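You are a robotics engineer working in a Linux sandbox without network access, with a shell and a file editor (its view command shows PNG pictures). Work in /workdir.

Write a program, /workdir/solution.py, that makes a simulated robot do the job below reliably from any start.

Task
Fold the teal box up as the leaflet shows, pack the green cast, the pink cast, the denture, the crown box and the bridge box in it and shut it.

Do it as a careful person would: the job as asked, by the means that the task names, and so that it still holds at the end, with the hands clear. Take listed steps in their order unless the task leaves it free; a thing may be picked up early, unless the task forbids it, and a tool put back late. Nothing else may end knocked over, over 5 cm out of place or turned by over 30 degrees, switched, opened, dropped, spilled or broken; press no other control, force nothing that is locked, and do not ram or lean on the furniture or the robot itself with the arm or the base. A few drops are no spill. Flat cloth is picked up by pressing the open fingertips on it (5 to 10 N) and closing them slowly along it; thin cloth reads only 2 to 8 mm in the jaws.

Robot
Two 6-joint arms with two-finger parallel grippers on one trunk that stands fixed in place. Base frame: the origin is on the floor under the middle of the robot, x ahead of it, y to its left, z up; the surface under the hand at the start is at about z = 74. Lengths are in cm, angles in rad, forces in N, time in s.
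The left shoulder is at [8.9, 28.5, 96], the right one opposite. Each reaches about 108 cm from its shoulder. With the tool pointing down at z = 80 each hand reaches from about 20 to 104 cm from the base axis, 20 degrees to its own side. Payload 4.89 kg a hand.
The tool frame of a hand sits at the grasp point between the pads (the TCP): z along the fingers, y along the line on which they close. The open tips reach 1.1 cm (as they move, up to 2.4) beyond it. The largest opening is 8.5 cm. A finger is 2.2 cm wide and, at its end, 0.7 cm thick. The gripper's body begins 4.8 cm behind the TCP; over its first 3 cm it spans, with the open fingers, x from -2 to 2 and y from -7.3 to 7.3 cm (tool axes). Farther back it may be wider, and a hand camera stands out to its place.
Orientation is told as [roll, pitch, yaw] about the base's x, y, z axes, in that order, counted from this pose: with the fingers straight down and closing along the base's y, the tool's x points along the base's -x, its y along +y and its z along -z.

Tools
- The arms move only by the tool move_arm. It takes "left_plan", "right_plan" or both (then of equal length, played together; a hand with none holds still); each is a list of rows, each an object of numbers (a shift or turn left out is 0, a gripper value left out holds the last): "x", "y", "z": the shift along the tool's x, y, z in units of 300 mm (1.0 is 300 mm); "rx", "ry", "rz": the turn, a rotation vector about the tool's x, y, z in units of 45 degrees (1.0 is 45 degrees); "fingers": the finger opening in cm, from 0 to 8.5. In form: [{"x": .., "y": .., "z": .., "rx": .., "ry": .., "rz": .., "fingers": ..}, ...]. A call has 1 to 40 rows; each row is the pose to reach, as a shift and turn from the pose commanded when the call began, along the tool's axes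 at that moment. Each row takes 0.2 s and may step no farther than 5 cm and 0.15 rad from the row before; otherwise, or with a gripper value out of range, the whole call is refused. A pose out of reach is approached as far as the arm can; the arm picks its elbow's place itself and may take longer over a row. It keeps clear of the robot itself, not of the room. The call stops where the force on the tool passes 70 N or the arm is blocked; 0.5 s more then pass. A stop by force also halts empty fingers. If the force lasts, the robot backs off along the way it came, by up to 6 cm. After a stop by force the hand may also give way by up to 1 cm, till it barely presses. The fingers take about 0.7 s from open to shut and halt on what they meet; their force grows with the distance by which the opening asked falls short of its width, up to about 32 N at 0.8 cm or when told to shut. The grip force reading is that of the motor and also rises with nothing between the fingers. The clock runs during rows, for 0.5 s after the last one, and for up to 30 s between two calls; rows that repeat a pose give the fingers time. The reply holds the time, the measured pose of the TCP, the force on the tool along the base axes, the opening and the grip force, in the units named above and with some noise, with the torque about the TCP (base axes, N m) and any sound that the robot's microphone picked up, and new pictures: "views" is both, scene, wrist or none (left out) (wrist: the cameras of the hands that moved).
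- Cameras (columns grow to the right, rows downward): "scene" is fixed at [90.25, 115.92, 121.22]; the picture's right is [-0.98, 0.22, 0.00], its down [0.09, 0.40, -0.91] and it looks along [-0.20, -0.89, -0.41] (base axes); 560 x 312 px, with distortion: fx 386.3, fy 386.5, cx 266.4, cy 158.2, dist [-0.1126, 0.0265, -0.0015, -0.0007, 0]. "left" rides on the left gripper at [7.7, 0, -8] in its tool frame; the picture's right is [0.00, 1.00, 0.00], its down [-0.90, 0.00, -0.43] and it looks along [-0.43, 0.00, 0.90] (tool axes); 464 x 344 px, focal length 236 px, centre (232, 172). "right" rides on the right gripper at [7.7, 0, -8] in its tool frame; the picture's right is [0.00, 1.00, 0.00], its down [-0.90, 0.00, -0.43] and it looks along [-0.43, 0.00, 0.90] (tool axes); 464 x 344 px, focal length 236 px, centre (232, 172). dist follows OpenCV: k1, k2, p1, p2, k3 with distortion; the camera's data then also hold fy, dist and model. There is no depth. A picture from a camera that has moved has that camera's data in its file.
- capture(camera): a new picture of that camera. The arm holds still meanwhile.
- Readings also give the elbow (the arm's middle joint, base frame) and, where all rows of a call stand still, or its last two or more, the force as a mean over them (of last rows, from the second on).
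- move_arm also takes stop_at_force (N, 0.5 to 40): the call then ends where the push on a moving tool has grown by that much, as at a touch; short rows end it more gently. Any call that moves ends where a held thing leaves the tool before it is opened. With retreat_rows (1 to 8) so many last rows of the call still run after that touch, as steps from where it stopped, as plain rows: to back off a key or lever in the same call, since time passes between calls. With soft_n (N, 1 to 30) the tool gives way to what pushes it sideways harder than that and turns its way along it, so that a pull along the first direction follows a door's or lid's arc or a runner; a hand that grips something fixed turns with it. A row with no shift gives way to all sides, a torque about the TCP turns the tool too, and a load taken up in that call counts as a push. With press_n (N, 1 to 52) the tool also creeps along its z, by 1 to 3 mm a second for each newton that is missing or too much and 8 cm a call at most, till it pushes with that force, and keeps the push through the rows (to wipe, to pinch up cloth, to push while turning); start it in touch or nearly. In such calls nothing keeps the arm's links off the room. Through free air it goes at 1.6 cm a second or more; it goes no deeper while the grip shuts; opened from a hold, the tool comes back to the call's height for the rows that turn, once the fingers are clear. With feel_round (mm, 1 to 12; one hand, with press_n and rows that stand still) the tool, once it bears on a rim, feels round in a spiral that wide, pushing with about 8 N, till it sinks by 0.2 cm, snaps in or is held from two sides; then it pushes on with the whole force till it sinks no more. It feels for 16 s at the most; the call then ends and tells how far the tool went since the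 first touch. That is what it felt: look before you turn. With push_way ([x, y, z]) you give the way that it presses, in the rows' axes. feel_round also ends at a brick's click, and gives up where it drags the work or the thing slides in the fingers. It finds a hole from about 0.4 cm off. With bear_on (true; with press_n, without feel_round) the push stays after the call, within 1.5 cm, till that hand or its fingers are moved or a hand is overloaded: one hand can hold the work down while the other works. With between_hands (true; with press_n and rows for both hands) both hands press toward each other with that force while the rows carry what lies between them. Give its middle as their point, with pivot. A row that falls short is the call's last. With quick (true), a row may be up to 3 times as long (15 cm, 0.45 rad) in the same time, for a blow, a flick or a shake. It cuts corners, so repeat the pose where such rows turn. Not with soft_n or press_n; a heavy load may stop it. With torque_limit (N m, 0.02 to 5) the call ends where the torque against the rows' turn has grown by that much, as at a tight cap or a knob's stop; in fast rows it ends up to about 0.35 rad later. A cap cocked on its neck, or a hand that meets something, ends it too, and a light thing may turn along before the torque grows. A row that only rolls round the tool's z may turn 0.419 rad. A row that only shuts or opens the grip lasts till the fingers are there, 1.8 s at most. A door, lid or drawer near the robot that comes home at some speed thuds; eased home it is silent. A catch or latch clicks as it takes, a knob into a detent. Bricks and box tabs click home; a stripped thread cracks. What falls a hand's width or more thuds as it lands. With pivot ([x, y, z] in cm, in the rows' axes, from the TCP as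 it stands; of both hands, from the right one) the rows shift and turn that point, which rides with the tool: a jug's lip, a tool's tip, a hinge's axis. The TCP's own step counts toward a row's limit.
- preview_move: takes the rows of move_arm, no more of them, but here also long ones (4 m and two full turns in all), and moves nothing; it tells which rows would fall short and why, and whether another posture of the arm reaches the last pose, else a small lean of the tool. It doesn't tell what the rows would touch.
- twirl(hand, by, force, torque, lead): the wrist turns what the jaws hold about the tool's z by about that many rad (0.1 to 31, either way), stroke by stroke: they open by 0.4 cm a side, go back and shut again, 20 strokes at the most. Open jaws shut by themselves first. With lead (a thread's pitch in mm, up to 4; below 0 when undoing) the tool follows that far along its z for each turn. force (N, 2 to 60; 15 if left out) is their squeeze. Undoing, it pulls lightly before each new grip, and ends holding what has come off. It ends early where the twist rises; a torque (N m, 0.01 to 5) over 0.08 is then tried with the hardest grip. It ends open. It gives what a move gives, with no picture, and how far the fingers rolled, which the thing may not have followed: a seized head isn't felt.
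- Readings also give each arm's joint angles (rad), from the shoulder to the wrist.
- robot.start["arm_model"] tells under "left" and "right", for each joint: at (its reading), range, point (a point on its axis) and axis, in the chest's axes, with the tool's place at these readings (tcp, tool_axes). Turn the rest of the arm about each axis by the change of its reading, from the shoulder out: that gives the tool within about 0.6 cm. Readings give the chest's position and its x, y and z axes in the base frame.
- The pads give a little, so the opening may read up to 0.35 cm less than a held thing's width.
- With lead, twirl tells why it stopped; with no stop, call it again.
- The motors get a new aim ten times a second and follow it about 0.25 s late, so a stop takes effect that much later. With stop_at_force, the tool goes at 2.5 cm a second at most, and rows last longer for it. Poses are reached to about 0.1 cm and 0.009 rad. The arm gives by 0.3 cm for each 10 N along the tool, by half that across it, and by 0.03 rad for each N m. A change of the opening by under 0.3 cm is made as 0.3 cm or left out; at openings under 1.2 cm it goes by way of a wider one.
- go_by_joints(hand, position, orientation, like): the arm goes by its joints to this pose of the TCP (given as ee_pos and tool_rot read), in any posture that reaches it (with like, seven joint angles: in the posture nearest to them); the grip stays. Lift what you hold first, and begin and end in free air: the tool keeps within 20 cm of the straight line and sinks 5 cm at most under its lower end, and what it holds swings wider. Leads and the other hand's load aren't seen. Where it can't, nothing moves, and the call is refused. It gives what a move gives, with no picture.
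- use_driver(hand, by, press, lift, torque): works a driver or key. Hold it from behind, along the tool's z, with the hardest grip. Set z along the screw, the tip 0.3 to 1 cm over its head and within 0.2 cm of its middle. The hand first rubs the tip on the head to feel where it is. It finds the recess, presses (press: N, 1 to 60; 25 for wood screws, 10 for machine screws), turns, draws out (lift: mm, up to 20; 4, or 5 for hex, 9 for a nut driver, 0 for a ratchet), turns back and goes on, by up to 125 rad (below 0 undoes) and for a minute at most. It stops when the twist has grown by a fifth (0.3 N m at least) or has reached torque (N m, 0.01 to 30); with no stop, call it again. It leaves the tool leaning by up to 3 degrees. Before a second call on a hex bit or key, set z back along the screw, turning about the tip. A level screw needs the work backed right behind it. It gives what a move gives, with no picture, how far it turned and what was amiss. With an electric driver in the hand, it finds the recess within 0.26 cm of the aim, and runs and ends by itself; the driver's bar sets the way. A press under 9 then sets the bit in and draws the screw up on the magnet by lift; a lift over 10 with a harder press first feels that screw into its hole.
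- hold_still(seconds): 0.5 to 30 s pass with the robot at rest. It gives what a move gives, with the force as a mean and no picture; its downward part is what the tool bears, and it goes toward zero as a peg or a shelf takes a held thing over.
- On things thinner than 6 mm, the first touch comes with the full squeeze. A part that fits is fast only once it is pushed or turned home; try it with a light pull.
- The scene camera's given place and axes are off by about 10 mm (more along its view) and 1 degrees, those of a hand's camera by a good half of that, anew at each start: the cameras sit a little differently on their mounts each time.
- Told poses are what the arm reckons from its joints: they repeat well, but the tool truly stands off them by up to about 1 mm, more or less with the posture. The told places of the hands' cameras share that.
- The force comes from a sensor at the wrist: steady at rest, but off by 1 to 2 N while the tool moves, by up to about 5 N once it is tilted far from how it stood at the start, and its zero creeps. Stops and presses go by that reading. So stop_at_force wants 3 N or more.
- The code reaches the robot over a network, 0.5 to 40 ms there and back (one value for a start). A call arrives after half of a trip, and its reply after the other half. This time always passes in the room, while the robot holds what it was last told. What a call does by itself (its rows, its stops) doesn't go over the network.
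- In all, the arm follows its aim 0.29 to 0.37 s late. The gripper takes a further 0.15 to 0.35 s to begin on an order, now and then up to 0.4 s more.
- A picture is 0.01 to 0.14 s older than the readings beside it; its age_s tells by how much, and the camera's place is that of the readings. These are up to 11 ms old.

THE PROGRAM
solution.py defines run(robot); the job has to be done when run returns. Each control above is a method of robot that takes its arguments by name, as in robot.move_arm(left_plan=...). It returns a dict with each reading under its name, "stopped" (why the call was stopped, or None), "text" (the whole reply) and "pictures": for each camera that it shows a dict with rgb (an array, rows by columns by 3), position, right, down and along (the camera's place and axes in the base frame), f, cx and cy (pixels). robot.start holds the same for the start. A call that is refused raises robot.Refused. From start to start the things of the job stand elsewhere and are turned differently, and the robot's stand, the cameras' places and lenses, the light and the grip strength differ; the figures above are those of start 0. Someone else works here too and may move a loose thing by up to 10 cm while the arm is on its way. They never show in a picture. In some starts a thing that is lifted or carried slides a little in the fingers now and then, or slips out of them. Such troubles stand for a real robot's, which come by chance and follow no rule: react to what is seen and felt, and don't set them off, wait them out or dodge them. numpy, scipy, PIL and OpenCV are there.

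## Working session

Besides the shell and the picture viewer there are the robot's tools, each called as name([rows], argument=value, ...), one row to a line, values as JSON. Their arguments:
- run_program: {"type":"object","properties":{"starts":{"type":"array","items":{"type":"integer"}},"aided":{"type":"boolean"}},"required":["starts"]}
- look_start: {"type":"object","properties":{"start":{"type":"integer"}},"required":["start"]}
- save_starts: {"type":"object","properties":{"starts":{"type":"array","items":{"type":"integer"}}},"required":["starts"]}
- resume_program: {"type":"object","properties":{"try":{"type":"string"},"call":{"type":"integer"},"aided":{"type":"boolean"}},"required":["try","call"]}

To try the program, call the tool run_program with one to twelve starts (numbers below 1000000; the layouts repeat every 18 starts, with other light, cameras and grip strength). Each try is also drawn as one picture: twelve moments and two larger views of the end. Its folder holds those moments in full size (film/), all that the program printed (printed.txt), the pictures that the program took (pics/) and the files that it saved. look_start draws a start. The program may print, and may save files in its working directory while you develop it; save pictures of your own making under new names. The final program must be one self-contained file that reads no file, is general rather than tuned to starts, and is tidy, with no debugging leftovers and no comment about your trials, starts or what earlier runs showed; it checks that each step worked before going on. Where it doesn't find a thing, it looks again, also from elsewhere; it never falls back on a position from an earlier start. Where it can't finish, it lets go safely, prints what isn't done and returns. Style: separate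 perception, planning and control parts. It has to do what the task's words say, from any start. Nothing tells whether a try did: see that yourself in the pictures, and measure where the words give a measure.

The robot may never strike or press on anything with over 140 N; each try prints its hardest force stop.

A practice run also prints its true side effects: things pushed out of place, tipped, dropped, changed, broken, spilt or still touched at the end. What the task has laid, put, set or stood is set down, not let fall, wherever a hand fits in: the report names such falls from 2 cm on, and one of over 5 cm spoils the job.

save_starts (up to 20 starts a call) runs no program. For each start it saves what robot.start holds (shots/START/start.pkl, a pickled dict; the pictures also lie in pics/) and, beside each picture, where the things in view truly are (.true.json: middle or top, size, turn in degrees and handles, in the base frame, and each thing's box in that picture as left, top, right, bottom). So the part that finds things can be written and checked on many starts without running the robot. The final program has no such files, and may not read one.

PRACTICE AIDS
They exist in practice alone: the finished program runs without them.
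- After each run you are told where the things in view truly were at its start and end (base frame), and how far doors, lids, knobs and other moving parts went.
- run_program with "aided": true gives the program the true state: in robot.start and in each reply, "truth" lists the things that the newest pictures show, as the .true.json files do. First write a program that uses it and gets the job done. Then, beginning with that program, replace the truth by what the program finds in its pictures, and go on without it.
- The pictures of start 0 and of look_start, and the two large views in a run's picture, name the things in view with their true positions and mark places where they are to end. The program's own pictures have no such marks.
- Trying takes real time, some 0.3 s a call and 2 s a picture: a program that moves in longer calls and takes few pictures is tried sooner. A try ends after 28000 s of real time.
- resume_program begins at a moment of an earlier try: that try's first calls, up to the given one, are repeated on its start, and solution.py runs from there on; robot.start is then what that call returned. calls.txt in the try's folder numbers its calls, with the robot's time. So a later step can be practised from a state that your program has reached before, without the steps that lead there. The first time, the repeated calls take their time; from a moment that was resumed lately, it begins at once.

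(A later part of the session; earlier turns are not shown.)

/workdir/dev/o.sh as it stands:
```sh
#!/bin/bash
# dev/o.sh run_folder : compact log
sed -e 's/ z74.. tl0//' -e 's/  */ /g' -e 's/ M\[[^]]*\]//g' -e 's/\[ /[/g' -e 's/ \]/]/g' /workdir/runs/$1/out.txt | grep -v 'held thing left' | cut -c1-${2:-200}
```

run_program(starts=[101,102,103,104,105,106,107,108,109,110,111,112], aided=true)

```text
start 101: the program ran to its end; ended at 1061 s after 473 calls; force stops 0; side effects: none; picture: runs/048_start101/film.png
truly, at the start (base frame, cm): teal box middle [81.5, 23.2, 74.1], turned 166.0 degrees; green cast middle [103.4, 56.0, 75.3], turned 142.0 degrees; teal box inside top [81.4, 23.1, 74.3], turned 166.0 degrees; pink cast middle [111.1, 39.9, 75.3], turned 161.0 degrees; denture middle [55.7, -3.1, 75.0], turned -20.0 degrees; crown box middle [48.5, 7.5, 75.1], turned -144.0 degrees; bridge box middle [58.4, 11.7, 75.1], turned 37.0 degrees; teal box right side middle [69.5, 26.3, 74.1], turned to 0.0 degrees (shut 90.0, open 0.0); teal box right lid wing middle [65.1, 5.1, 74.1], turned to 0.0 degrees (shut 90.0, open 0.0); teal box right front ear middle [72.2, 36.7, 74.1], turned to -0.0 degrees (shut 90.0, open 0.0); teal box lid flap middle [73.7, -7.1, 74.1], turned to 0.0 degrees (shut 90.0, open 0.0); teal box right back ear middle [66.8, 15.9, 74.1], turned to 0.0 degrees (shut 90.0, open 0.0); teal box lid middle [76.1, 2.6, 74.1], turned to 0.0 degrees (shut 90.0, open 0.0); teal box front wall middle [84.2, 33.8, 74.1], turned to -0.0 degrees (shut 90.0, open 0.0); teal box back wall middle [78.7, 12.6, 74.1], turned to -0.0 degrees (shut 90.0, open 0.0); teal box wall top middle [85.0, 36.8, 74.1], turned to -0.0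 degrees (shut 90.0, open 0.0)
truly, at the end (base frame, cm): teal box left lid wing middle [45.9, 12.6, 77.7], turned to 88.1 degrees (shut 90.0, open 0.0); teal box right lid wing middle [59.2, -0.3, 77.7], turned to 88.1 degrees (shut 90.0, open 0.0); teal box left side middle [45.4, 12.6, 76.9], turned to 90.0 degrees (shut 90.0, open 0.0); teal box right side middle [59.3, -0.8, 76.9], turned to 89.7 degrees (shut 90.0, open 0.0); teal box lid middle [52.8, 6.4, 79.8], turned to 91.0 degrees (shut 90.0, open 0.0); teal box wall top middle [46.9, 0.3, 79.6], turned to 91.6 degrees (shut 90.0, open 0.0); teal box back wall middle [58.1, 11.8, 76.9], turned to 87.6 degrees (shut 90.0, open 0.0); teal box lid flap middle [47.5, 0.9, 77.7], turned to 88.5 degrees (shut 90.0, open 0.0); teal box inner wall middle [47.1, 0.5, 76.9], turned to 87.6 degrees (shut 90.0, open 0.0); teal box front wall middle [46.6, 0.0, 76.9], turned to 89.5 degrees (shut 90.0, open 0.0)
truly, parts that move: teal box right side turns from 90 (shut) to 0 (open) degrees: 0 at the start, 0 to 157.5 on the way, 89.7 at the end; teal box right lid wing turns from 90 (shut) to 0 (open) degrees: 0 at the start, -1.5 to 109.8 on the way, 88.1 at the end; teal box right front ear turns from 90 (shut) to 0 (open) degrees: -0 at the start, -67.2 to 143.5 on the way, 89.6 at the end; teal box lid flap turns from 90 (shut) to 0 (open) degrees: 0 at the start, 0 to 109.1 on the way, 88.5 at the end; teal box right back ear turns from 90 (shut) to 0 (open) degrees: 0 at the start, -67.2 to 144.9 on the way, 89.5 at the end; teal box lid turns from 90 (shut) to 0 (open) degrees: 0 at the start, -0.1 to 91 on the way, 91 at the end; teal box front wall turns from 90 (shut) to 0 (open) degrees: -0 at the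 start, -0 to 90.8 on the way, 89.5 at the end; teal box back wall turns from 90 (shut) to 0 (open) degrees: -0 at the start, -0.1 to 90.4 on the way, 87.6 at the end

start 102: the program ran to its end; ended at 438 s after 207 calls; force stops 0; side effects: none; picture: runs/048_start102/film.png
truly, at the start (base frame, cm): teal box middle [75.7, 22.2, 74.1], turned -31.0 degrees; green cast middle [107.9, 60.7, 75.3], turned -25.0 degrees; teal box inside top [75.8, 22.4, 74.3], turned -31.0 degrees; pink cast middle [97.4, 54.1, 75.3], turned -103.0 degrees; denture middle [66.9, -14.9, 75.0], turned 86.0 degrees; crown box middle [56.1, -1.1, 75.1], turned -161.0 degrees; bridge box middle [53.3, 10.8, 75.1], turned 155.0 degrees; teal box left side middle [65.1, 28.7, 74.1], turned to 0.0 degrees (shut 90.0, open 0.0); teal box left back ear middle [70.7, 37.9, 74.1], turned to 0.0 degrees (shut 90.0, open 0.0); teal box left front ear middle [59.5, 19.5, 74.1], turned to -0.0 degrees (shut 90.0, open 0.0); teal box inner wall middle [66.8, 7.7, 74.1], turned to -0.0 degrees (shut 90.0, open 0.0); teal box left lid wing middle [77.3, 46.6, 74.1], turned to 0.0 degrees (shut 90.0, open 0.0); teal box wall top middle [68.4, 10.3, 74.1], turned to -0.0 degrees (shut 90.0, open 0.0); teal box back wall middle [81.4, 31.6, 74.1], turned to -0.0 degrees (shut 90.0, open 0.0); teal box front wall middle [70.0, 12.9, 74.1], turned to -0.0 degrees (shut 90.0, open 0.0); teal box right front ear middle [80.7, 6.6, 74.1], turned to -0.0 degrees (shut 90.0, open 0.0)
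truly, at the end (base frame, cm): teal box middle [53.5, 0.0, 74.2], turned -52.0 degrees; green cast middle [70.7, -20.4, 75.3], turned -78.0 degrees; teal box inside top [53.6, 0.1, 74.3], turned -52.0 degrees; pink cast middle [58.4, -25.7, 75.3], turned -162.0 degrees; denture middle [77.0, -29.2, 75.0], turned 125.0 degrees; crown box middle [85.0, -21.0, 75.1], turned 128.0 degrees; bridge box middle [68.8, -37.1, 75.1], turned -141.0 degrees; teal box right side middle [59.6, -7.9, 76.9], turned to 83.9 degrees (shut 90.0, open 0.0); teal box left side middle [47.4, 7.8, 76.9], turned to 84.5 degrees (shut 90.0, open 0.0); teal box right back ear middle [68.7, -2.8, 76.7], turned to -33.7 degrees (shut 90.0, open 0.0); teal box left back ear middle [54.3, 15.4, 76.7], turned to -36.1 degrees (shut 90.0, open 0.0); teal box right front ear middle [51.5, -10.6, 77.2], turned to 84.2 degrees (shut 90.0, open 0.0); teal box left front ear middle [42.8, 0.5, 77.2], turned to 84.1 degrees (shut 90.0, open 0.0); teal box inner wall middle [42.2, -8.9, 80.6], turned to 1.4 degrees (shut 90.0, open 0.0); teal box wall top middle [43.8, -7.6, 78.3], turned to 1.4 degrees (shut 90.0, open 0.0); teal box front wall middle [45.5, -6.3, 76.1], turned to 45.4 degrees (shut 90.0, open 0.0)
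truly, parts that move: teal box left side turns from 90 (shut) to 0 (open) degrees: 0 at the start, 0 to 157.4 on the way, 84.5 at the end; teal box left back ear turns from 90 (shut) to 0 (open) degrees: 0 at the start, -66.9 to 0 on the way, -36.1 at the end; teal box left front ear turns from 90 (shut) to 0 (open) degrees: -0 at the start, -66.9 to 144.7 on the way, 84.1 at the end; teal box inner wall turns from 90 (shut) to 0 (open) degrees: -0 at the start, -0 to 6.1 on the way, 1.4 at the end; teal box left lid wing turns from 90 (shut) to 0 (open) degrees: 0 at the start, 0 to 0.1 on the way, 0.1 at the end; teal box wall top turns from 90 (shut) to 0 (open) degrees: -0 at the start, -0 to 6.8 on the way, 1.4 at the end; teal box back wall turns from 90 (shut) to 0 (open) degrees: -0 at the start, -0 to -0 on the way, 0 at the end; teal box front wall turns from 90 (shut) to 0 (open) degrees: -0 at the start, -0 to 85.9 on the way, 45.4 at the end

start 103: the program ran to its end; ended at 910 s after 403 calls; force stops 0; side effects: none; picture: runs/048_start103/film.png
truly, at the start (base frame, cm): teal box middle [76.1, 22.6, 74.1], turned -17.0 degrees; green cast middle [106.1, 62.8, 75.3], turned 62.0 degrees; teal box inside top [76.1, 22.7, 74.3], turned -17.0 degrees; pink cast middle [99.4, 53.7, 75.3], turned -60.0 degrees; denture middle [56.0, -14.4, 75.0], turned -77.0 degrees; crown box middle [51.5, 15.8, 75.1], turned -12.0 degrees; bridge box middle [52.1, 1.2, 75.1], turned 165.0 degrees; teal box left lid wing middle [71.7, 46.6, 74.1], turned to 0.0 degrees (shut 90.0, open 0.0); teal box left back ear middle [67.4, 36.5, 74.1], turned to 0.0 degrees (shut 90.0, open 0.0); teal box inner wall middle [71.0, 6.3, 74.1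], turned to -0.0 degrees (shut 90.0, open 0.0); teal box wall top middle [71.9, 9.2, 74.1], turned to -0.0 degrees (shut 90.0, open 0.0); teal box front wall middle [72.8, 12.1, 74.1], turned to -0.0 degrees (shut 90.0, open 0.0); teal box lid middle [82.4, 42.9, 74.1], turned to -0.0 degrees (shut 90.0, open 0.0); teal box lid flap middle [85.3, 52.4, 74.1], turned to 0.0 degrees (shut 90.0, open 0.0); teal box left front ear middle [61.0, 16.0, 74.1], turned to -0.0 degrees (shut 90.0, open 0.0); teal box left side middle [64.2, 26.2, 74.1], turned to 0.0 degrees (shut 90.0, open 0.0)
truly, at the end (base frame, cm): teal box left lid wing middle [49.7, 8.2, 77.7], turned to 88.2 degrees (shut 90.0, open 0.0); teal box right lid wing middle [60.3, -7.0, 77.7], turned to 88.2 degrees (shut 90.0, open 0.0); teal box left side middle [49.2, 8.4, 76.9], turned to 90.0 degrees (shut 90.0, open 0.0); teal box right side middle [60.2, -7.5, 76.9], turned to 90.2 degrees (shut 90.0, open 0.0); teal box lid middle [55.3, 0.9, 79.8], turned to 91.2 degrees (shut 90.0, open 0.0); teal box wall top middle [48.3, -4.0, 79.6], turned to 93.9 degrees (shut 90.0, open 0.0); teal box back wall middle [61.5, 5.2, 76.9], turned to 87.6 degrees (shut 90.0, open 0.0); teal box lid flap middle [49.0, -3.6, 77.7], turned to 88.4 degrees (shut 90.0, open 0.0); teal box inner wall middle [48.6, -3.8, 76.9], turned to 85.4 degrees (shut 90.0, open 0.0); teal box front wall middle [48.0, -4.2, 76.9], turned to 89.5 degrees (shut 90.0, open 0.0)
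truly, parts that move: teal box left lid wing turns from 90 (shut) to 0 (open) degrees: 0 at the start, 0 to 118.1 on the way, 88.2 at the end; teal box left back ear turns from 90 (shut) to 0 (open) degrees: 0 at the start, -63.4 to 147.6 on the way, 89.5 at the end; teal box inner wall turns from 90 (shut) to 0 (open) degrees: -0 at the start, -0 to 108.9 on the way, 85.4 at the end; teal box wall top turns from 90 (shut) to 0 (open) degrees: -0 at the start, -0 to 98.5 on the way, 93.9 at the end; teal box front wall turns from 90 (shut) to 0 (open) degrees: -0 at the start, -0 to 90.7 on the way, 89.5 at the end; teal box lid turns from 90 (shut) to 0 (open) degrees: -0 at the start, -0.4 to 91.2 on the way, 91.2 at the end; teal box lid flap turns from 90 (shut) to 0 (open) degrees: 0 at the start, 0 to 109 on the way, 88.4 at the end; teal box left front ear turns from 90 (shut) to 0 (open) degrees: -0 at the start, -63.5 to 145.9 on the way, 89.6 at the end

start 104: the program ran to its end; ended at 520 s after 241 calls; force stops 0; side effects: none; picture: runs/048_start104/film.png
truly, at the start (base frame, cm): teal box middle [77.0, 29.7, 74.1], turned -57.0 degrees; green cast middle [89.0, 60.5, 75.3], turned 85.0 degrees; teal box inside top [77.2, 29.8, 74.3], turned -57.0 degrees; pink cast middle [109.8, 59.7, 75.3], turned 74.0 degrees; denture middle [68.6, -4.7, 75.0], turned -116.0 degrees; crown box middle [53.1, 5.2, 75.1], turned 60.0 degrees; bridge box middle [49.9, -2.9, 75.1], turned 165.0 degrees; teal box left front ear middle [61.2, 34.2, 74.1], turned to -0.0 degrees (shut 90.0, open 0.0); teal box left side middle [70.3, 40.1, 74.1], turned to 0.0 degrees (shut 90.0, open 0.0); teal box inner wall middle [62.7, 20.4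, 74.1], turned to -0.0 degrees (shut 90.0, open 0.0); teal box right front ear middle [74.7, 13.4, 74.1], turned to -0.0 degrees (shut 90.0, open 0.0); teal box wall top middle [65.2, 22.1, 74.1], turned to -0.0 degrees (shut 90.0, open 0.0); teal box front wall middle [67.8, 23.7, 74.1], turned to -0.0 degrees (shut 90.0, open 0.0); teal box left back ear middle [79.3, 45.9, 74.1], turned to 0.0 degrees (shut 90.0, open 0.0); teal box right side middle [83.8, 19.2, 74.1], turned to 0.0 degrees (shut 90.0, open 0.0); teal box back wall middle [86.2, 35.6, 74.1], turned to -0.0 degrees (shut 90.0, open 0.0)
truly, at the end (base frame, cm): teal box middle [37.5, 0.4, 74.2], turned -101.0 degrees; green cast middle [54.2, -22.8, 75.3], turned 47.0 degrees; teal box inside top [37.6, 0.4, 74.3], turned -101.0 degrees; pink cast middle [65.6, -18.4, 75.3], turned 36.0 degrees; bridge box middle [69.0, -36.9, 75.1], turned -149.0 degrees; teal box left side middle [39.3, 10.1, 76.9], turned to 84.9 degrees (shut 90.0, open 0.0); teal box right side middle [35.7, -9.3, 76.9], turned to 85.4 degrees (shut 90.0, open 0.0); teal box left back ear middle [49.6, 9.9, 76.7], turned to -36.5 degrees (shut 90.0, open 0.0); teal box right back ear middle [45.1, -13.1, 76.7], turned to -42.3 degrees (shut 90.0, open 0.0); teal box left front ear middle [30.8, 8.8, 77.1], turned to 84.3 degrees (shut 90.0, open 0.0); teal box right front ear middle [28.3, -5.0, 77.1], turned to 85.7 degrees (shut 90.0, open 0.0); teal box back wall middle [48.2, -1.6, 74.2], turned to -0.0 degrees (shut 90.0, open 0.0); teal box left lid wing middle [60.9, 7.5, 74.2], turned to 0.0 degrees (shut 90.0, open 0.0); teal box right lid wing middle [56.7, -14.7, 74.2], turned to 0.0 degrees (shut 90.0, open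 0.0); teal box front wall middle [26.7, 2.4, 74.2], turned to 0.0 degrees (shut 90.0, open 0.0); teal box wall top middle [23.7, 3.0, 74.2], turned to 0.1 degrees (shut 90.0, open 0.0)
truly, parts that move: teal box left front ear turns from 90 (shut) to 0 (open) degrees: -0 at the start, -67.4 to 144.8 on the way, 84.3 at the end; teal box left side turns from 90 (shut) to 0 (open) degrees: 0 at the start, 0 to 157.6 on the way, 84.9 at the end; teal box inner wall turns from 90 (shut) to 0 (open) degrees: -0 at the start, -0 to -0 on the way, -0 at the end; teal box right front ear turns from 90 (shut) to 0 (open) degrees: -0 at the start, -76.3 to 147.8 on the way, 85.7 at the end; teal box wall top turns from 90 (shut) to 0 (open) degrees: -0 at the start, -0 to 0.1 on the way, 0.1 at the end; teal box front wall turns from 90 (shut) to 0 (open) degrees: -0 at the start, -0 to -0 on the way, 0 at the end; teal box left back ear turns from 90 (shut) to 0 (open) degrees: 0 at the start, -67.4 to 0 on the way, -36.5 at the end; teal box right side turns from 90 (shut) to 0 (open) degrees: 0 at the start, 0 to 160.4 on the way, 85.4 at the end

start 105: the program ran to its end; ended at 432 s after 208 calls; force stops 0; side effects: none; picture: runs/048_start105/film.png
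truly, at the start (base frame, cm): teal box middle [74.0, 20.1, 74.1], turned -16.0 degrees; green cast middle [98.4, 56.9, 75.3], turned -37.0 degrees; teal box inside top [74.1, 20.3, 74.3], turned -16.0 degrees; pink cast middle [108.8, 54.6, 75.3], turned 64.0 degrees; denture middle [78.9, -6.2, 75.0], turned 153.0 degrees; crown box middle [58.7, -13.7, 75.1], turned 165.0 degrees; bridge box middle [51.4, 6.2, 75.1], turned 32.0 degrees; teal box inner wall middle [69.3, 3.7, 74.1], turned to -0.0 degrees (shut 90.0, open 0.0); teal box wall top middle [70.1, 6.6, 74.1], turned to -0.0 degrees (shut 90.0, open 0.0); teal box left front ear middle [59.1, 13.2, 74.1], turned to -0.0 degrees (shut 90.0, open 0.0); teal box left back ear middle [65.1, 33.9, 74.1], turned to 0.0 degrees (shut 90.0, open 0.0); teal box front wall middle [71.0, 9.6, 74.1], turned to -0.0 degrees (shut 90.0, open 0.0); teal box left side middle [62.1, 23.5, 74.1], turned to 0.0 degrees (shut 90.0, open 0.0); teal box left lid wing middle [69.1, 44.1, 74.1], turned to 0.0 degrees (shut 90.0, open 0.0); teal box back wall middle [77.0, 30.6, 74.1], turned to -0.0 degrees (shut 90.0, open 0.0); teal box right front ear middle [82.9, 6.3, 74.1], turned to -0.0 degrees (shut 90.0, open 0.0)
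truly, at the end (base frame, cm): teal box middle [54.7, -0.9, 74.2], turned -53.0 degrees; green cast middle [58.8, -27.7, 75.3], turned -92.0 degrees; teal box inside top [54.8, -0.8, 74.3], turned -53.0 degrees; pink cast middle [74.5, -18.4, 75.3], turned 15.0 degrees; denture middle [76.9, -29.0, 75.0], turned 123.0 degrees; crown box middle [84.9, -20.9, 75.1], turned 126.0 degrees; bridge box middle [68.9, -37.0, 75.1], turned 37.0 degrees; teal box right side middle [60.7, -8.9, 76.9], turned to 83.9 degrees (shut 90.0, open 0.0); teal box left side middle [48.7, 7.0, 76.9], turned to 84.2 degrees (shut 90.0, open 0.0); teal box right back ear middle [69.9, -4.0, 76.7], turned to -34.5 degrees (shut 90.0, open 0.0); teal box left back ear middle [55.9, 14.5, 76.7], turned to -34.7 degrees (shut 90.0, open 0.0); teal box right front ear middle [52.4, -11.5, 77.2], turned to 82.9 degrees (shut 90.0, open 0.0); teal box left front ear middle [43.9, -0.3, 77.2], turned to 83.1 degrees (shut 90.0, open 0.0); teal box inner wall middle [43.1, -9.7, 80.4], turned to 1.4 degrees (shut 90.0, open 0.0); teal box wall top middle [44.8, -8.4, 78.2], turned to 1.4 degrees (shut 90.0, open 0.0); teal box front wall middle [46.6, -7.1, 76.1], turned to 43.8 degrees (shut 90.0, open 0.0)
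truly, parts that move: teal box inner wall turns from 90 (shut) to 0 (open) degrees: -0 at the start, -0 to 6.1 on the way, 1.4 at the end; teal box wall top turns from 90 (shut) to 0 (open) degrees: -0 at the start, -0 to 6.9 on the way, 1.4 at the end; teal box left front ear turns from 90 (shut) to 0 (open) degrees: -0 at the start, -64.7 to 143.3 on the way, 83.1 at the end; teal box left back ear turns from 90 (shut) to 0 (open) degrees: 0 at the start, -64.6 to 0 on the way, -34.7 at the end; teal box front wall turns from 90 (shut) to 0 (open) degrees: -0 at the start, -0 to 84.3 on the way, 43.8 at the end; teal box left side turns from 90 (shut) to 0 (open) degrees: 0 at the start, 0 to 156.7 on the way, 84.2 at the end; teal box left lid wing turns from 90 (shut) to 0 (open) degrees: 0 at the start, 0 to 0.1 on the way, 0.1 at the end; teal box back wall turns from 90 (shut) to 0 (open) degrees: -0 at the start, -0 to -0 on the way, -0 at the end

start 106: the program ran to its end; ended at 818 s after 379 calls; force stops 0; side effects: none; picture: runs/048_start106/film.png
truly, at the start (base frame, cm): teal box middle [65.3, 19.3, 74.1], turned -22.0 degrees; green cast middle [90.5, 57.6, 75.3], turned 100.0 degrees; teal box inside top [65.3, 19.5, 74.3], turned -22.0 degrees; pink cast middle [109.5, 57.4, 75.3], turned 163.0 degrees; denture middle [62.8, -9.1, 75.0], turned -154.0 degrees; crown box middle [78.0, -5.4, 75.1], turned -56.0 degrees; bridge box middle [41.4, 0.6, 75.1], turned -70.0 degrees; teal box left back ear middle [57.7, 33.9, 74.1], turned to 0.0 degrees (shut 90.0, open 0.0); teal box left lid wing middle [62.7, 43.6, 74.1], turned to 0.0 degrees (shut 90.0, open 0.0); teal box left side middle [53.7, 23.9, 74.1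], turned to 0.0 degrees (shut 90.0, open 0.0); teal box back wall middle [69.3, 29.5, 74.1], turned to -0.0 degrees (shut 90.0, open 0.0); teal box inner wall middle [59.0, 3.5, 74.1], turned to -0.0 degrees (shut 90.0, open 0.0); teal box wall top middle [60.1, 6.3, 74.1], turned to -0.0 degrees (shut 90.0, open 0.0); teal box lid middle [73.1, 39.1, 74.1], turned to -0.0 degrees (shut 90.0, open 0.0); teal box right front ear middle [72.8, 4.7, 74.1], turned to -0.0 degrees (shut 90.0, open 0.0); teal box front wall middle [61.2, 9.2, 74.1], turned to -0.0 degrees (shut 90.0, open 0.0)
truly, at the end (base frame, cm): teal box left lid wing middle [48.0, 13.1, 77.7], turned to 88.2 degrees (shut 90.0, open 0.0); teal box right lid wing middle [56.9, -3.2, 77.7], turned to 88.2 degrees (shut 90.0, open 0.0); teal box left side middle [47.5, 13.3, 76.9], turned to 90.1 degrees (shut 90.0, open 0.0); teal box right side middle [56.8, -3.7, 76.9], turned to 90.1 degrees (shut 90.0, open 0.0); teal box lid middle [52.8, 5.2, 79.8], turned to 91.3 degrees (shut 90.0, open 0.0); teal box wall top middle [45.3, 1.1, 79.7], turned to 90.5 degrees (shut 90.0, open 0.0); teal box back wall middle [59.4, 8.8, 76.9], turned to 87.6 degrees (shut 90.0, open 0.0); teal box inner wall middle [45.6, 1.2, 76.9], turned to 88.8 degrees (shut 90.0, open 0.0); teal box front wall middle [45.0, 0.9, 76.9], turned to 89.5 degrees (shut 90.0, open 0.0)
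truly, parts that move: teal box left back ear turns from 90 (shut) to 0 (open) degrees: 0 at the start, -63.6 to 147.6 on the way, 89.5 at the end; teal box left lid wing turns from 90 (shut) to 0 (open) degrees: 0 at the start, 0 to 118.7 on the way, 88.2 at the end; teal box left side turns from 90 (shut) to 0 (open) degrees: 0 at the start, 0 to 156.4 on the way, 90.1 at the end; teal box back wall turns from 90 (shut) to 0 (open) degrees: -0 at the start, -0 to 90.4 on the way, 87.6 at the end; teal box inner wall turns from 90 (shut) to 0 (open) degrees: -0 at the start, -0 to 108.9 on the way, 88.8 at the end; teal box wall top turns from 90 (shut) to 0 (open) degrees: -0 at the start, -0 to 98.5 on the way, 90.5 at the end; teal box lid turns from 90 (shut) to 0 (open) degrees: -0 at the start, -0.2 to 91.3 on the way, 91.3 at the end; teal box right front ear turns from 90 (shut) to 0 (open) degrees: -0 at the start, -68.1 to 143.8 on the way, 89.6 at the end

start 107: the program ran to its end; ended at 430 s after 201 calls; force stops 0; side effects: none; picture: runs/048_start107/film.png
truly, at the start (base frame, cm): teal box middle [73.7, 22.9, 74.1], turned -52.0 degrees; green cast middle [109.3, 46.8, 75.3], turned 143.0 degrees; teal box inside top [73.8, 23.0, 74.3], turned -52.0 degrees; pink cast middle [103.7, 59.0, 75.3], turned 59.0 degrees; denture middle [81.2, -5.6, 75.0], turned 127.0 degrees; crown box middle [60.1, -1.5, 75.1], turned 179.0 degrees; bridge box middle [43.8, 5.4, 75.1], turned 80.0 degrees; teal box right front ear middle [72.8, 6.5, 74.1], turned to -0.0 degrees (shut 90.0, open 0.0); teal box left side middle [66.0, 32.6, 74.1], turned to 0.0 degrees (shut 90.0, open 0.0); teal box inner wall middle [60.2, 12.4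, 74.1], turned to -0.0 degrees (shut 90.0, open 0.0); teal box left back ear middle [74.5, 39.2, 74.1], turned to 0.0 degrees (shut 90.0, open 0.0); teal box wall top middle [62.6, 14.2, 74.1], turned to -0.0 degrees (shut 90.0, open 0.0); teal box left front ear middle [57.6, 26.0, 74.1], turned to -0.0 degrees (shut 90.0, open 0.0); teal box front wall middle [65.1, 16.1, 74.1], turned to -0.0 degrees (shut 90.0, open 0.0); teal box left lid wing middle [83.8, 45.1, 74.1], turned to 0.0 degrees (shut 90.0, open 0.0); teal box right side middle [81.3, 13.1, 74.1], turned to 0.0 degrees (shut 90.0, open 0.0)
truly, at the end (base frame, cm): teal box middle [54.5, -0.4, 74.2], turned -51.0 degrees; green cast middle [69.5, -22.4, 75.3], turned 110.0 degrees; teal box inside top [54.7, -0.3, 74.3], turned -51.0 degrees; pink cast middle [58.5, -26.3, 75.3], turned -4.0 degrees; denture middle [79.1, -30.2, 75.0], turned 123.0 degrees; crown box middle [70.0, -36.0, 75.1], turned 126.0 degrees; bridge box middle [85.1, -21.0, 75.1], turned 37.0 degrees; teal box right side middle [60.8, -8.2, 76.9], turned to 83.6 degrees (shut 90.0, open 0.0); teal box left side middle [48.3, 7.4, 76.9], turned to 83.9 degrees (shut 90.0, open 0.0); teal box left back ear middle [55.3, 15.0, 76.7], turned to -33.4 degrees (shut 90.0, open 0.0); teal box right back ear middle [69.8, -3.0, 76.7], turned to -33.8 degrees (shut 90.0, open 0.0); teal box right front ear middle [52.6, -11.0, 77.2], turned to 84.0 degrees (shut 90.0, open 0.0); teal box left front ear middle [43.8, 0.0, 77.2], turned to 84.5 degrees (shut 90.0, open 0.0); teal box inner wall middle [43.3, -9.4, 80.5], turned to 1.4 degrees (shut 90.0, open 0.0); teal box wall top middle [44.9, -8.1, 78.3], turned to 1.4 degrees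 (shut 90.0, open 0.0); teal box front wall middle [46.6, -6.7, 76.1], turned to 44.5 degrees (shut 90.0, open 0.0)
truly, parts that move: teal box right front ear turns from 90 (shut) to 0 (open) degrees: -0 at the start, -63.5 to 144.3 on the way, 84 at the end; teal box left side turns from 90 (shut) to 0 (open) degrees: 0 at the start, 0 to 156 on the way, 83.9 at the end; teal box inner wall turns from 90 (shut) to 0 (open) degrees: -0 at the start, -0 to 6.2 on the way, 1.4 at the end; teal box left back ear turns from 90 (shut) to 0 (open) degrees: 0 at the start, -62.4 to 0 on the way, -33.4 at the end; teal box wall top turns from 90 (shut) to 0 (open) degrees: -0 at the start, -0 to 7 on the way, 1.4 at the end; teal box left front ear turns from 90 (shut) to 0 (open) degrees: -0 at the start, -62.4 to 146.2 on the way, 84.5 at the end; teal box front wall turns from 90 (shut) to 0 (open) degrees: -0 at the start, -0 to 85.5 on the way, 44.5 at the end; teal box left lid wing turns from 90 (shut) to 0 (open) degrees: 0 at the start, 0 to 0 on the way, 0 at the end

start 108: the program ran to its end; ended at 624 s after 289 calls; force stops 0; side effects: none; picture: runs/048_start108/film.png
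truly, at the start (base frame, cm): teal box middle [70.1, 18.4, 74.1], turned -26.0 degrees; green cast middle [87.8, 61.0, 75.3], turned 139.0 degrees; teal box inside top [70.2, 18.5, 74.3], turned -26.0 degrees; pink cast middle [102.7, 57.6, 75.3], turned 34.0 degrees; denture middle [52.0, -7.0, 75.0], turned -132.0 degrees; crown box middle [71.9, -9.0, 75.1], turned -21.0 degrees; bridge box middle [44.0, 12.1, 75.1], turned -93.0 degrees; teal box left back ear middle [63.7, 33.5, 74.1], turned to 0.0 degrees (shut 90.0, open 0.0); teal box left lid wing middle [69.5, 42.8, 74.1], turned to 0.0 degrees (shut 90.0, open 0.0); teal box left side middle [59.0, 23.9, 74.1], turned to 0.0 degrees (shut 90.0, open 0.0); teal box inner wall middle [62.5, 3.1, 74.1], turned to -0.0 degrees (shut 90.0, open 0.0); teal box wall top middle [63.9, 5.8, 74.1], turned to -0.0 degrees (shut 90.0, open 0.0); teal box front wall middle [65.2, 8.6, 74.1], turned to -0.0 degrees (shut 90.0, open 0.0); teal box back wall middle [74.9, 28.2, 74.1], turned to -0.0 degrees (shut 90.0, open 0.0); teal box left front ear middle [54.2, 14.2, 74.1], turned to -0.0 degrees (shut 90.0, open 0.0); teal box lid middle [79.5, 37.5, 74.1], turned to 0.0 degrees (shut 90.0, open 0.0)
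truly, at the end (base frame, cm): teal box middle [52.7, 5.1, 74.1], turned -65.0 degrees; green cast middle [54.0, -22.1, 75.3], turned 45.0 degrees; teal box inside top [52.8, 5.2, 74.3], turned -65.0 degrees; pink cast middle [66.0, -18.2, 75.3], turned -29.0 degrees; denture middle [85.1, -21.0, 75.0], turned 116.0 degrees; crown box middle [77.1, -29.0, 75.1], turned -62.0 degrees; teal box lid flap middle [76.7, 16.4, 88.1], turned to 0.0 degrees (shut 90.0, open 0.0); teal box right side middle [56.8, -3.6, 76.9], turned to 90.2 degrees (shut 90.0, open 0.0); teal box wall top middle [45.6, 1.7, 79.6], turned to 90.5 degrees (shut 90.0, open 0.0); teal box right back ear middle [62.8, 2.4, 76.9], turned to 86.3 degrees (shut 90.0, open 0.0); teal box inner wall middle [45.9, 1.9, 76.9], turned to 88.7 degrees (shut 90.0, open 0.0); teal box front wall middle [45.3, 1.6, 76.9], turned to 89.5 degrees (shut 90.0, open 0.0); teal box left lid wing middle [64.4, 22.2, 83.7], turned to 53.0 degrees (shut 90.0, open 0.0); teal box back wall middle [62.1, 9.5, 75.8], turned to 37.3 degrees (shut 90.0, open 0.0); teal box lid middle [69.5, 13.0, 82.1], turned to -0.1 degrees (shut 90.0, open 0.0); teal box right lid wing middle [73.5, 3.2, 83.6], turned to 48.4 degrees (shut 90.0, open 0.0)
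truly, parts that move: teal box left back ear turns from 90 (shut) to 0 (open) degrees: 0 at the start, -62.4 to 146 on the way, 86 at the end; teal box left lid wing turns from 90 (shut) to 0 (open) degrees: 0 at the start, 0 to 119.6 on the way, 53 at the end; teal box left side turns from 90 (shut) to 0 (open) degrees: 0 at the start, 0 to 156 on the way, 89.9 at the end; teal box inner wall turns from 90 (shut) to 0 (open) degrees: -0 at the start, -0 to 108.6 on the way, 88.7 at the end; teal box wall top turns from 90 (shut) to 0 (open) degrees: -0 at the start, -0 to 98.5 on the way, 90.5 at the end; teal box front wall turns from 90 (shut) to 0 (open) degrees: -0 at the start, -0 to 90.9 on the way, 89.5 at the end; teal box back wall turns from 90 (shut) to 0 (open) degrees: -0 at the start, -0 to 89.2 on the way, 37.3 at the end; teal box left front ear turns from 90 (shut) to 0 (open) degrees: -0 at the start, -62.4 to 143.2 on the way, 89.6 at the end

start 109: the program ran to its end; ended at 473 s after 231 calls; force stops 0; side effects: none; picture: runs/048_start109/film.png
truly, at the start (base frame, cm): teal box middle [72.0, 23.9, 74.1], turned -28.0 degrees; green cast middle [103.0, 62.4, 75.3], turned -176.0 degrees; teal box inside top [72.1, 24.1, 74.3], turned -28.0 degrees; pink cast middle [109.1, 45.5, 75.3], turned 178.0 degrees; denture middle [68.3, -14.8, 75.0], turned -166.0 degrees; crown box middle [48.9, 8.2, 75.1], turned 45.0 degrees; bridge box middle [58.4, 2.1, 75.1], turned 114.0 degrees; teal box left back ear middle [66.1, 39.2, 74.1], turned to 0.0 degrees (shut 90.0, open 0.0); teal box left side middle [61.0, 29.7, 74.1], turned to 0.0 degrees (shut 90.0, open 0.0); teal box left lid wing middle [72.2, 48.4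, 74.1], turned to 0.0 degrees (shut 90.0, open 0.0); teal box inner wall middle [64.0, 8.9, 74.1], turned to -0.0 degrees (shut 90.0, open 0.0); teal box back wall middle [77.1, 33.6, 74.1], turned to -0.0 degrees (shut 90.0, open 0.0); teal box left front ear middle [56.0, 20.2, 74.1], turned to -0.0 degrees (shut 90.0, open 0.0); teal box wall top middle [65.5, 11.5, 74.1], turned to -0.0 degrees (shut 90.0, open 0.0); teal box lid middle [82.0, 42.8, 74.1], turned to -0.0 degrees (shut 90.0, open 0.0); teal box front wall middle [66.9, 14.3, 74.1], turned to -0.0 degrees (shut 90.0, open 0.0)
truly, at the end (base frame, cm): teal box middle [54.4, -0.9, 74.2], turned -54.0 degrees; green cast middle [58.9, -26.7, 75.3], turned 120.0 degrees; teal box inside top [54.6, -0.8, 74.3], turned -54.0 degrees; pink cast middle [74.8, -17.7, 75.3], turned 135.0 degrees; denture middle [76.9, -29.1, 75.0], turned 124.0 degrees; crown box middle [69.0, -37.0, 75.1], turned -54.0 degrees; bridge box middle [85.0, -21.1, 75.1], turned 37.0 degrees; teal box right side middle [60.3, -8.9, 76.9], turned to 84.1 degrees (shut 90.0, open 0.0); teal box left side middle [48.5, 7.1, 76.9], turned to 84.0 degrees (shut 90.0, open 0.0); teal box right back ear middle [69.6, -4.0, 76.7], turned to -32.5 degrees (shut 90.0, open 0.0); teal box left back ear middle [55.9, 14.5, 76.7], turned to -33.2 degrees (shut 90.0, open 0.0); teal box right front ear middle [52.1, -11.4, 77.2], turned to 84.4 degrees (shut 90.0, open 0.0); teal box left front ear middle [43.7, -0.1, 77.2], turned to 84.3 degrees (shut 90.0, open 0.0); teal box inner wall middle [42.8, -9.5, 80.5], turned to 1.4 degrees (shut 90.0, open 0.0); teal box wall top middle [44.5, -8.2, 78.2], turned to 1.4 degrees (shut 90.0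, open 0.0); teal box front wall middle [46.3, -6.9, 76.1], turned to 44.3 degrees (shut 90.0, open 0.0)
truly, parts that move: teal box left back ear turns from 90 (shut) to 0 (open) degrees: 0 at the start, -62.5 to 0 on the way, -33.2 at the end; teal box left side turns from 90 (shut) to 0 (open) degrees: 0 at the start, 0 to 156.1 on the way, 84 at the end; teal box left lid wing turns from 90 (shut) to 0 (open) degrees: 0 at the start, 0 to 0.1 on the way, 0.1 at the end; teal box inner wall turns from 90 (shut) to 0 (open) degrees: -0 at the start, -0 to 6.1 on the way, 1.4 at the end; teal box back wall turns from 90 (shut) to 0 (open) degrees: -0 at the start, -0 to -0 on the way, -0 at the end; teal box left front ear turns from 90 (shut) to 0 (open) degrees: -0 at the start, -62.5 to 145.1 on the way, 84.3 at the end; teal box wall top turns from 90 (shut) to 0 (open) degrees: -0 at the start, -0 to 6.8 on the way, 1.4 at the end; teal box lid turns from 90 (shut) to 0 (open) degrees: -0 at the start, -0 to -0 on the way, 0 at the end

start 110: the program ran to its end; ended at 753 s after 351 calls; force stops 0; side effects: none; picture: runs/048_start110/film.png
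truly, at the start (base frame, cm): teal box middle [81.5, 36.2, 74.1], turned 167.0 degrees; green cast middle [107.4, 47.9, 75.3], turned 115.0 degrees; teal box inside top [81.4, 36.0, 74.3], turned 167.0 degrees; pink cast middle [101.0, 66.1, 75.3], turned -6.0 degrees; denture middle [59.1, 0.6, 75.0], turned 17.0 degrees; crown box middle [80.6, -10.5, 75.1], turned 133.0 degrees; bridge box middle [43.9, 4.3, 75.1], turned 37.0 degrees; teal box right front ear middle [71.8, 49.5, 74.1], turned to -0.0 degrees (shut 90.0, open 0.0); teal box right side middle [69.4, 39.0, 74.1], turned to 0.0 degrees (shut 90.0, open 0.0); teal box lid flap middle [74.4, 5.7, 74.1], turned to 0.0 degrees (shut 90.0, open 0.0); teal box right lid wing middle [65.5, 17.6, 74.1], turned to 0.0 degrees (shut 90.0, open 0.0); teal box right back ear middle [66.9, 28.5, 74.1], turned to 0.0 degrees (shut 90.0, open 0.0); teal box lid middle [76.6, 15.4, 74.1], turned to 0.0 degrees (shut 90.0, open 0.0); teal box front wall middle [83.9, 46.8, 74.1], turned to -0.0 degrees (shut 90.0, open 0.0); teal box wall top middle [84.6, 49.8, 74.1], turned to -0.0 degrees (shut 90.0, open 0.0); teal box inner wall middle [85.3, 52.8, 74.1], turned to -0.0 degrees (shut 90.0, open 0.0)
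truly, at the end (base frame, cm): teal box middle [55.6, 4.6, 74.2], turned -52.0 degrees; green cast middle [68.6, -17.8, 75.3], turned 68.0 degrees; teal box inside top [55.7, 4.7, 74.3], turned -52.0 degrees; pink cast middle [56.1, -22.2, 75.3], turned -67.0 degrees; denture middle [69.1, -37.0, 75.0], turned 117.0 degrees; crown box middle [77.1, -29.1, 75.1], turned 120.0 degrees; bridge box middle [85.1, -21.0, 75.1], turned 31.0 degrees; teal box right side middle [61.6, -3.0, 76.9], turned to 90.0 degrees (shut 90.0, open 0.0); teal box left side middle [49.7, 12.2, 76.9], turned to 90.1 degrees (shut 90.0, open 0.0); teal box right back ear middle [66.1, 4.3, 76.9], turned to 85.8 degrees (shut 90.0, open 0.0); teal box left back ear middle [57.8, 14.8, 76.9], turned to 85.2 degrees (shut 90.0, open 0.0); teal box wall top middle [49.4, -0.3, 79.6], turned to 91.1 degrees (shut 90.0, open 0.0); teal box inner wall middle [49.7, 0.0, 76.9], turned to 88.2 degrees (shut 90.0, open 0.0); teal box front wall middle [49.2, -0.5, 76.9], turned to 89.5 degrees (shut 90.0, open 0.0); teal box back wall middle [64.2, 11.3, 74.2], turned to -0.0 degrees (shut 90.0, open 0.0); teal box right lid wing middle [79.7, 9.0, 74.2], turned to 0.2 degrees (shut 90.0, open 0.0)
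truly, parts that move: teal box right front ear turns from 90 (shut) to 0 (open) degrees: -0 at the start, -64.3 to 96 on the way, 89.6 at the end; teal box right side turns from 90 (shut) to 0 (open) degrees: 0 at the start, 0 to 156.6 on the way, 90 at the end; teal box lid flap turns from 90 (shut) to 0 (open) degrees: 0 at the start, 0 to 0.1 on the way, 0.1 at the end; teal box right lid wing turns from 90 (shut) to 0 (open) degrees: 0 at the start, 0 to 0.2 on the way, 0.2 at the end; teal box right back ear turns from 90 (shut) to 0 (open) degrees: 0 at the start, -64.2 to 147.6 on the way, 85.8 at the end; teal box lid turns from 90 (shut) to 0 (open) degrees: 0 at the start, 0 to 0 on the way, -0 at the end; teal box front wall turns from 90 (shut) to 0 (open) degrees: -0 at the start, -0 to 90.9 on the way, 89.5 at the end; teal box wall top turns from 90 (shut) to 0 (open) degrees: -0 at the start, -0 to 98.4 on the way, 91.1 at the end

start 111: the program ran to its end; ended at 825 s after 379 calls; force stops 0; side effects: none; picture: runs/048_start111/film.png
truly, at the start (base frame, cm): teal box middle [78.9, 26.2, 74.1], turned -40.0 degrees; green cast middle [110.9, 46.4, 75.3], turned 27.0 degrees; teal box inside top [79.0, 26.3, 74.3], turned -40.0 degrees; pink cast middle [104.7, 57.2, 75.3], turned -163.0 degrees; denture middle [59.4, -16.8, 75.0], turned 34.0 degrees; crown box middle [47.0, -1.3, 75.1], turned -102.0 degrees; bridge box middle [51.7, 16.2, 75.1], turned -173.0 degrees; teal box left side middle [69.3, 34.1, 74.1], turned to 0.0 degrees (shut 90.0, open 0.0); teal box left front ear middle [62.5, 25.8, 74.1], turned to -0.0 degrees (shut 90.0, open 0.0); teal box inner wall middle [68.0, 13.0, 74.1], turned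 to -0.0 degrees (shut 90.0, open 0.0); teal box left back ear middle [76.2, 42.4, 74.1], turned to 0.0 degrees (shut 90.0, open 0.0); leaflet middle [95.3, -4.2, 87.3], turned -132.0 degrees; teal box wall top middle [69.9, 15.4, 74.1], turned to -0.0 degrees (shut 90.0, open 0.0); teal box right front ear middle [81.6, 10.0, 74.1], turned to -0.0 degrees (shut 90.0, open 0.0); teal box front wall middle [71.9, 17.7, 74.1], turned to -0.0 degrees (shut 90.0, open 0.0); teal box left lid wing middle [84.0, 50.1, 74.1], turned to 0.0 degrees (shut 90.0, open 0.0)
truly, at the end (base frame, cm): teal box left lid wing middle [49.2, 7.4, 77.7], turned to 88.1 degrees (shut 90.0, open 0.0); teal box right lid wing middle [58.5, -8.7, 77.7], turned to 88.1 degrees (shut 90.0, open 0.0); teal box left side middle [48.7, 7.5, 76.9], turned to 89.9 degrees (shut 90.0, open 0.0); teal box right side middle [58.4, -9.2, 76.9], turned to 90.0 degrees (shut 90.0, open 0.0); teal box lid middle [54.1, -0.4, 79.8], turned to 90.9 degrees (shut 90.0, open 0.0); teal box wall top middle [46.7, -4.8, 79.6], turned to 90.7 degrees (shut 90.0, open 0.0); teal box back wall middle [60.7, 3.3, 76.9], turned to 87.6 degrees (shut 90.0, open 0.0); teal box lid flap middle [47.5, -4.3, 77.7], turned to 88.6 degrees (shut 90.0, open 0.0); teal box inner wall middle [47.1, -4.6, 76.9], turned to 88.6 degrees (shut 90.0, open 0.0); teal box front wall middle [46.4, -4.9, 76.9], turned to 89.5 degrees (shut 90.0, open 0.0); leaflet middle [95.3, -4.2, 87.3], turned -132.0 degrees
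truly, parts that move: teal box left side turns from 90 (shut) to 0 (open) degrees: 0 at the start, 0 to 156.1 on the way, 89.9 at the end; teal box left front ear turns from 90 (shut) to 0 (open) degrees: -0 at the start, -62.8 to 144.8 on the way, 89.6 at the end; teal box inner wall turns from 90 (shut) to 0 (open) degrees: -0 at the start, -0 to 108.7 on the way, 88.6 at the end; teal box left back ear turns from 90 (shut) to 0 (open) degrees: 0 at the start, -62.7 to 147.4 on the way, 89.5 at the end; teal box wall top turns from 90 (shut) to 0 (open) degrees: -0 at the start, -0 to 98.4 on the way, 90.7 at the end; teal box right front ear turns from 90 (shut) to 0 (open) degrees: -0 at the start, -64.8 to 144.9 on the way, 89.6 at the end; teal box front wall turns from 90 (shut) to 0 (open) degrees: -0 at the start, -0 to 90.8 on the way, 89.5 at the end; teal box left lid wing turns from 90 (shut) to 0 (open) degrees: 0 at the start, 0 to 118.4 on the way, 88.1 at the end

start 112: the program ran to its end; ended at 431 s after 208 calls; force stops 0; side effects: none; picture: runs/048_start112/film.png
truly, at the start (base frame, cm): teal box middle [72.3, 25.7, 74.1], turned -42.0 degrees; green cast middle [95.4, 56.3, 75.3], turned -20.0 degrees; teal box inside top [72.4, 25.9, 74.3], turned -42.0 degrees; pink cast middle [105.8, 49.0, 75.3], turned 177.0 degrees; denture middle [65.8, -3.2, 75.0], turned -110.0 degrees; crown box middle [50.4, 3.0, 75.1], turned -1.0 degrees; bridge box middle [47.6, 11.2, 75.1], turned -110.0 degrees; teal box right front ear middle [74.3, 9.4, 74.1], turned to -0.0 degrees (shut 90.0, open 0.0); teal box inner wall middle [60.8, 13.1, 74.1], turned to -0.0 degrees (shut 90.0, open 0.0); teal box wall top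 middle [62.9, 15.3, 74.1], turned to -0.0 degrees (shut 90.0, open 0.0); teal box left side middle [63.1, 34.1, 74.1], turned to -0.0 degrees (shut 90.0, open 0.0); teal box left front ear middle [55.9, 26.1, 74.1], turned to -0.0 degrees (shut 90.0, open 0.0); teal box front wall middle [65.0, 17.6, 74.1], turned to -0.0 degrees (shut 90.0, open 0.0); teal box left back ear middle [70.3, 42.0, 74.1], turned to 0.0 degrees (shut 90.0, open 0.0); leaflet middle [98.6, -7.0, 87.3], turned -141.0 degrees; teal box right side middle [81.5, 17.4, 74.1], turned to 0.0 degrees (shut 90.0, open 0.0)
truly, at the end (base frame, cm): teal box middle [53.5, -1.2, 74.2], turned -56.0 degrees; green cast middle [56.6, -26.7, 75.3], turned -78.0 degrees; teal box inside top [53.6, -1.1, 74.3], turned -56.0 degrees; pink cast middle [72.8, -18.7, 75.3], turned 130.0 degrees; denture middle [67.0, -26.0, 75.0], turned 121.0 degrees; crown box middle [78.0, -29.0, 75.1], turned -58.0 degrees; bridge box middle [69.1, -37.0, 75.1], turned -147.0 degrees; teal box right side middle [59.0, -9.5, 76.9], turned to 84.1 degrees (shut 90.0, open 0.0); teal box left side middle [48.0, 7.1, 76.9], turned to 84.0 degrees (shut 90.0, open 0.0); teal box right back ear middle [68.4, -5.1, 76.7], turned to -32.8 degrees (shut 90.0, open 0.0); teal box left back ear middle [55.7, 14.1, 76.7], turned to -33.3 degrees (shut 90.0, open 0.0); teal box right front ear middle [50.6, -11.6, 77.2], turned to 83.3 degrees (shut 90.0, open 0.0); teal box left front ear middle [42.8, 0.2, 77.2], turned to 84.3 degrees (shut 90.0, open 0.0); teal box inner wall middle [41.5, -9.2, 80.4], turned to 1.4 degrees (shut 90.0, open 0.0); teal box wall top middle [43.2, -8.0, 78.2], turned to 1.4 degrees (shut 90.0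, open 0.0); teal box front wall middle [45.0, -6.8, 76.1], turned to 44.1 degrees (shut 90.0, open 0.0)
truly, parts that move: teal box right front ear turns from 90 (shut) to 0 (open) degrees: -0 at the start, -62 to 143.5 on the way, 83.3 at the end; teal box inner wall turns from 90 (shut) to 0 (open) degrees: -0 at the start, -0 to 5.9 on the way, 1.4 at the end; teal box wall top turns from 90 (shut) to 0 (open) degrees: -0 at the start, -0 to 6.7 on the way, 1.4 at the end; teal box left side turns from 90 (shut) to 0 (open) degrees: -0 at the start, -0 to 156 on the way, 84 at the end; teal box left front ear turns from 90 (shut) to 0 (open) degrees: -0 at the start, -62.5 to 145.2 on the way, 84.3 at the end; teal box front wall turns from 90 (shut) to 0 (open) degrees: -0 at the start, -0 to 85.3 on the way, 44.1 at the end; teal box left back ear turns from 90 (shut) to 0 (open) degrees: 0 at the start, -62.4 to 0 on the way, -33.3 at the end; teal box right side turns from 90 (shut) to 0 (open) degrees: 0 at the start, 0 to 155.9 on the way, 84.1 at the end
```

```bash
cd /workdir; cat > dev/f.sh <<'E'
#!/bin/bash
# dev/f.sh NNN : troubles only
for d in /workdir/runs/$1_*; do r=$(basename $d); echo "== $r $(grep -o 'MARK [a-z]*' $d/out.txt | tail -1)"; /workdir/dev/o.sh $r 170 | grep -E 'Trouble|MOVED|LOST|FAILED|NOT FOUND|STOPPED|^[<A-Za-z].*(Error|Failure|Refused)|mm 0.[2-9]' | uniq | head -${2:-6}; done
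E
chmod +x dev/f.sh; dev/f.sh 048
```

```text
== 048_start101 MARK shut
 MOVED 47 denture [55.7 -3.1 75.] [53.8 4.9 75.] tilt 0 hand 7
[49 t=109] TAKE FAILED 8.51 [0.02 -0. 0.02]
[133 t=265] LOST l gap 4.22 intool [-0.65 0.02 3.69] yaw 158 tilt 0
 MOVED 134 teal box [53.9 0.2 74.2] [51.5 5.4 74.2] tilt 0 hand 62
[428 t=952] spot crown box 1v true 49.4,10.9,74.3,136 tilt 0 NOT FOUND
== 048_start102 MARK raised
Trouble while trying to lock the front wall: the hands did not get through (None).
<run_path>.Failure: could not lock the front wall
== 048_start103 MARK shut
== 048_start104 MARK ears
 MOVED 100 teal box [51.9 4.3 74.2] [36.4 1.5 74.1] tilt 0 hand 36
 MOVED 101 teal box [36.4 1.5 74.1] [36.9 -0.1 74.2] tilt 0 hand 33
 MOVED 107 pink cast [108.8 59.1 76.7] [107. 59. 75.3] tilt 180 hand 12
Trouble while trying to raise the front wall: something is under the fingers.
<run_path>.Failure: could not raise the front wall
== 048_start105 MARK raised
Trouble while trying to lock the front wall: the hands did not get through (None).
<run_path>.Failure: could not lock the front wall
== 048_start106 MARK shut
== 048_start107 MARK raised
Trouble while trying to lock the front wall: something is under the fingers.
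<run_path>.Failure: could not lock the front wall
== 048_start108 MARK wings
Trouble while trying to fold the lid's flap: the hands did not get through (None).
<run_path>.Failure: the left hand did not get through (None)
== 048_start109 MARK raised
 MOVED 38 bridge box [58.4 2.1 75.1] [52.5 3.6 75.1] tilt 0 hand 10
 MOVED 39 bridge box [52.5 3.6 75.1] [50.7 4. 75.1] tilt 0 hand 8
[41 t=90] TAKE FAILED 6.19 [0.06 0.02 0.02]
Trouble while trying to lock the front wall: something is under the fingers.
<run_path>.Failure: could not lock the front wall
== 048_start110 MARK backears
<run_path>.Failure: could not fold the lid's wings
== 048_start111 MARK shut
== 048_start112 MARK raised
Trouble while trying to lock the front wall: the hands did not get through (None).
<run_path>.Failure: could not lock the front wall
```

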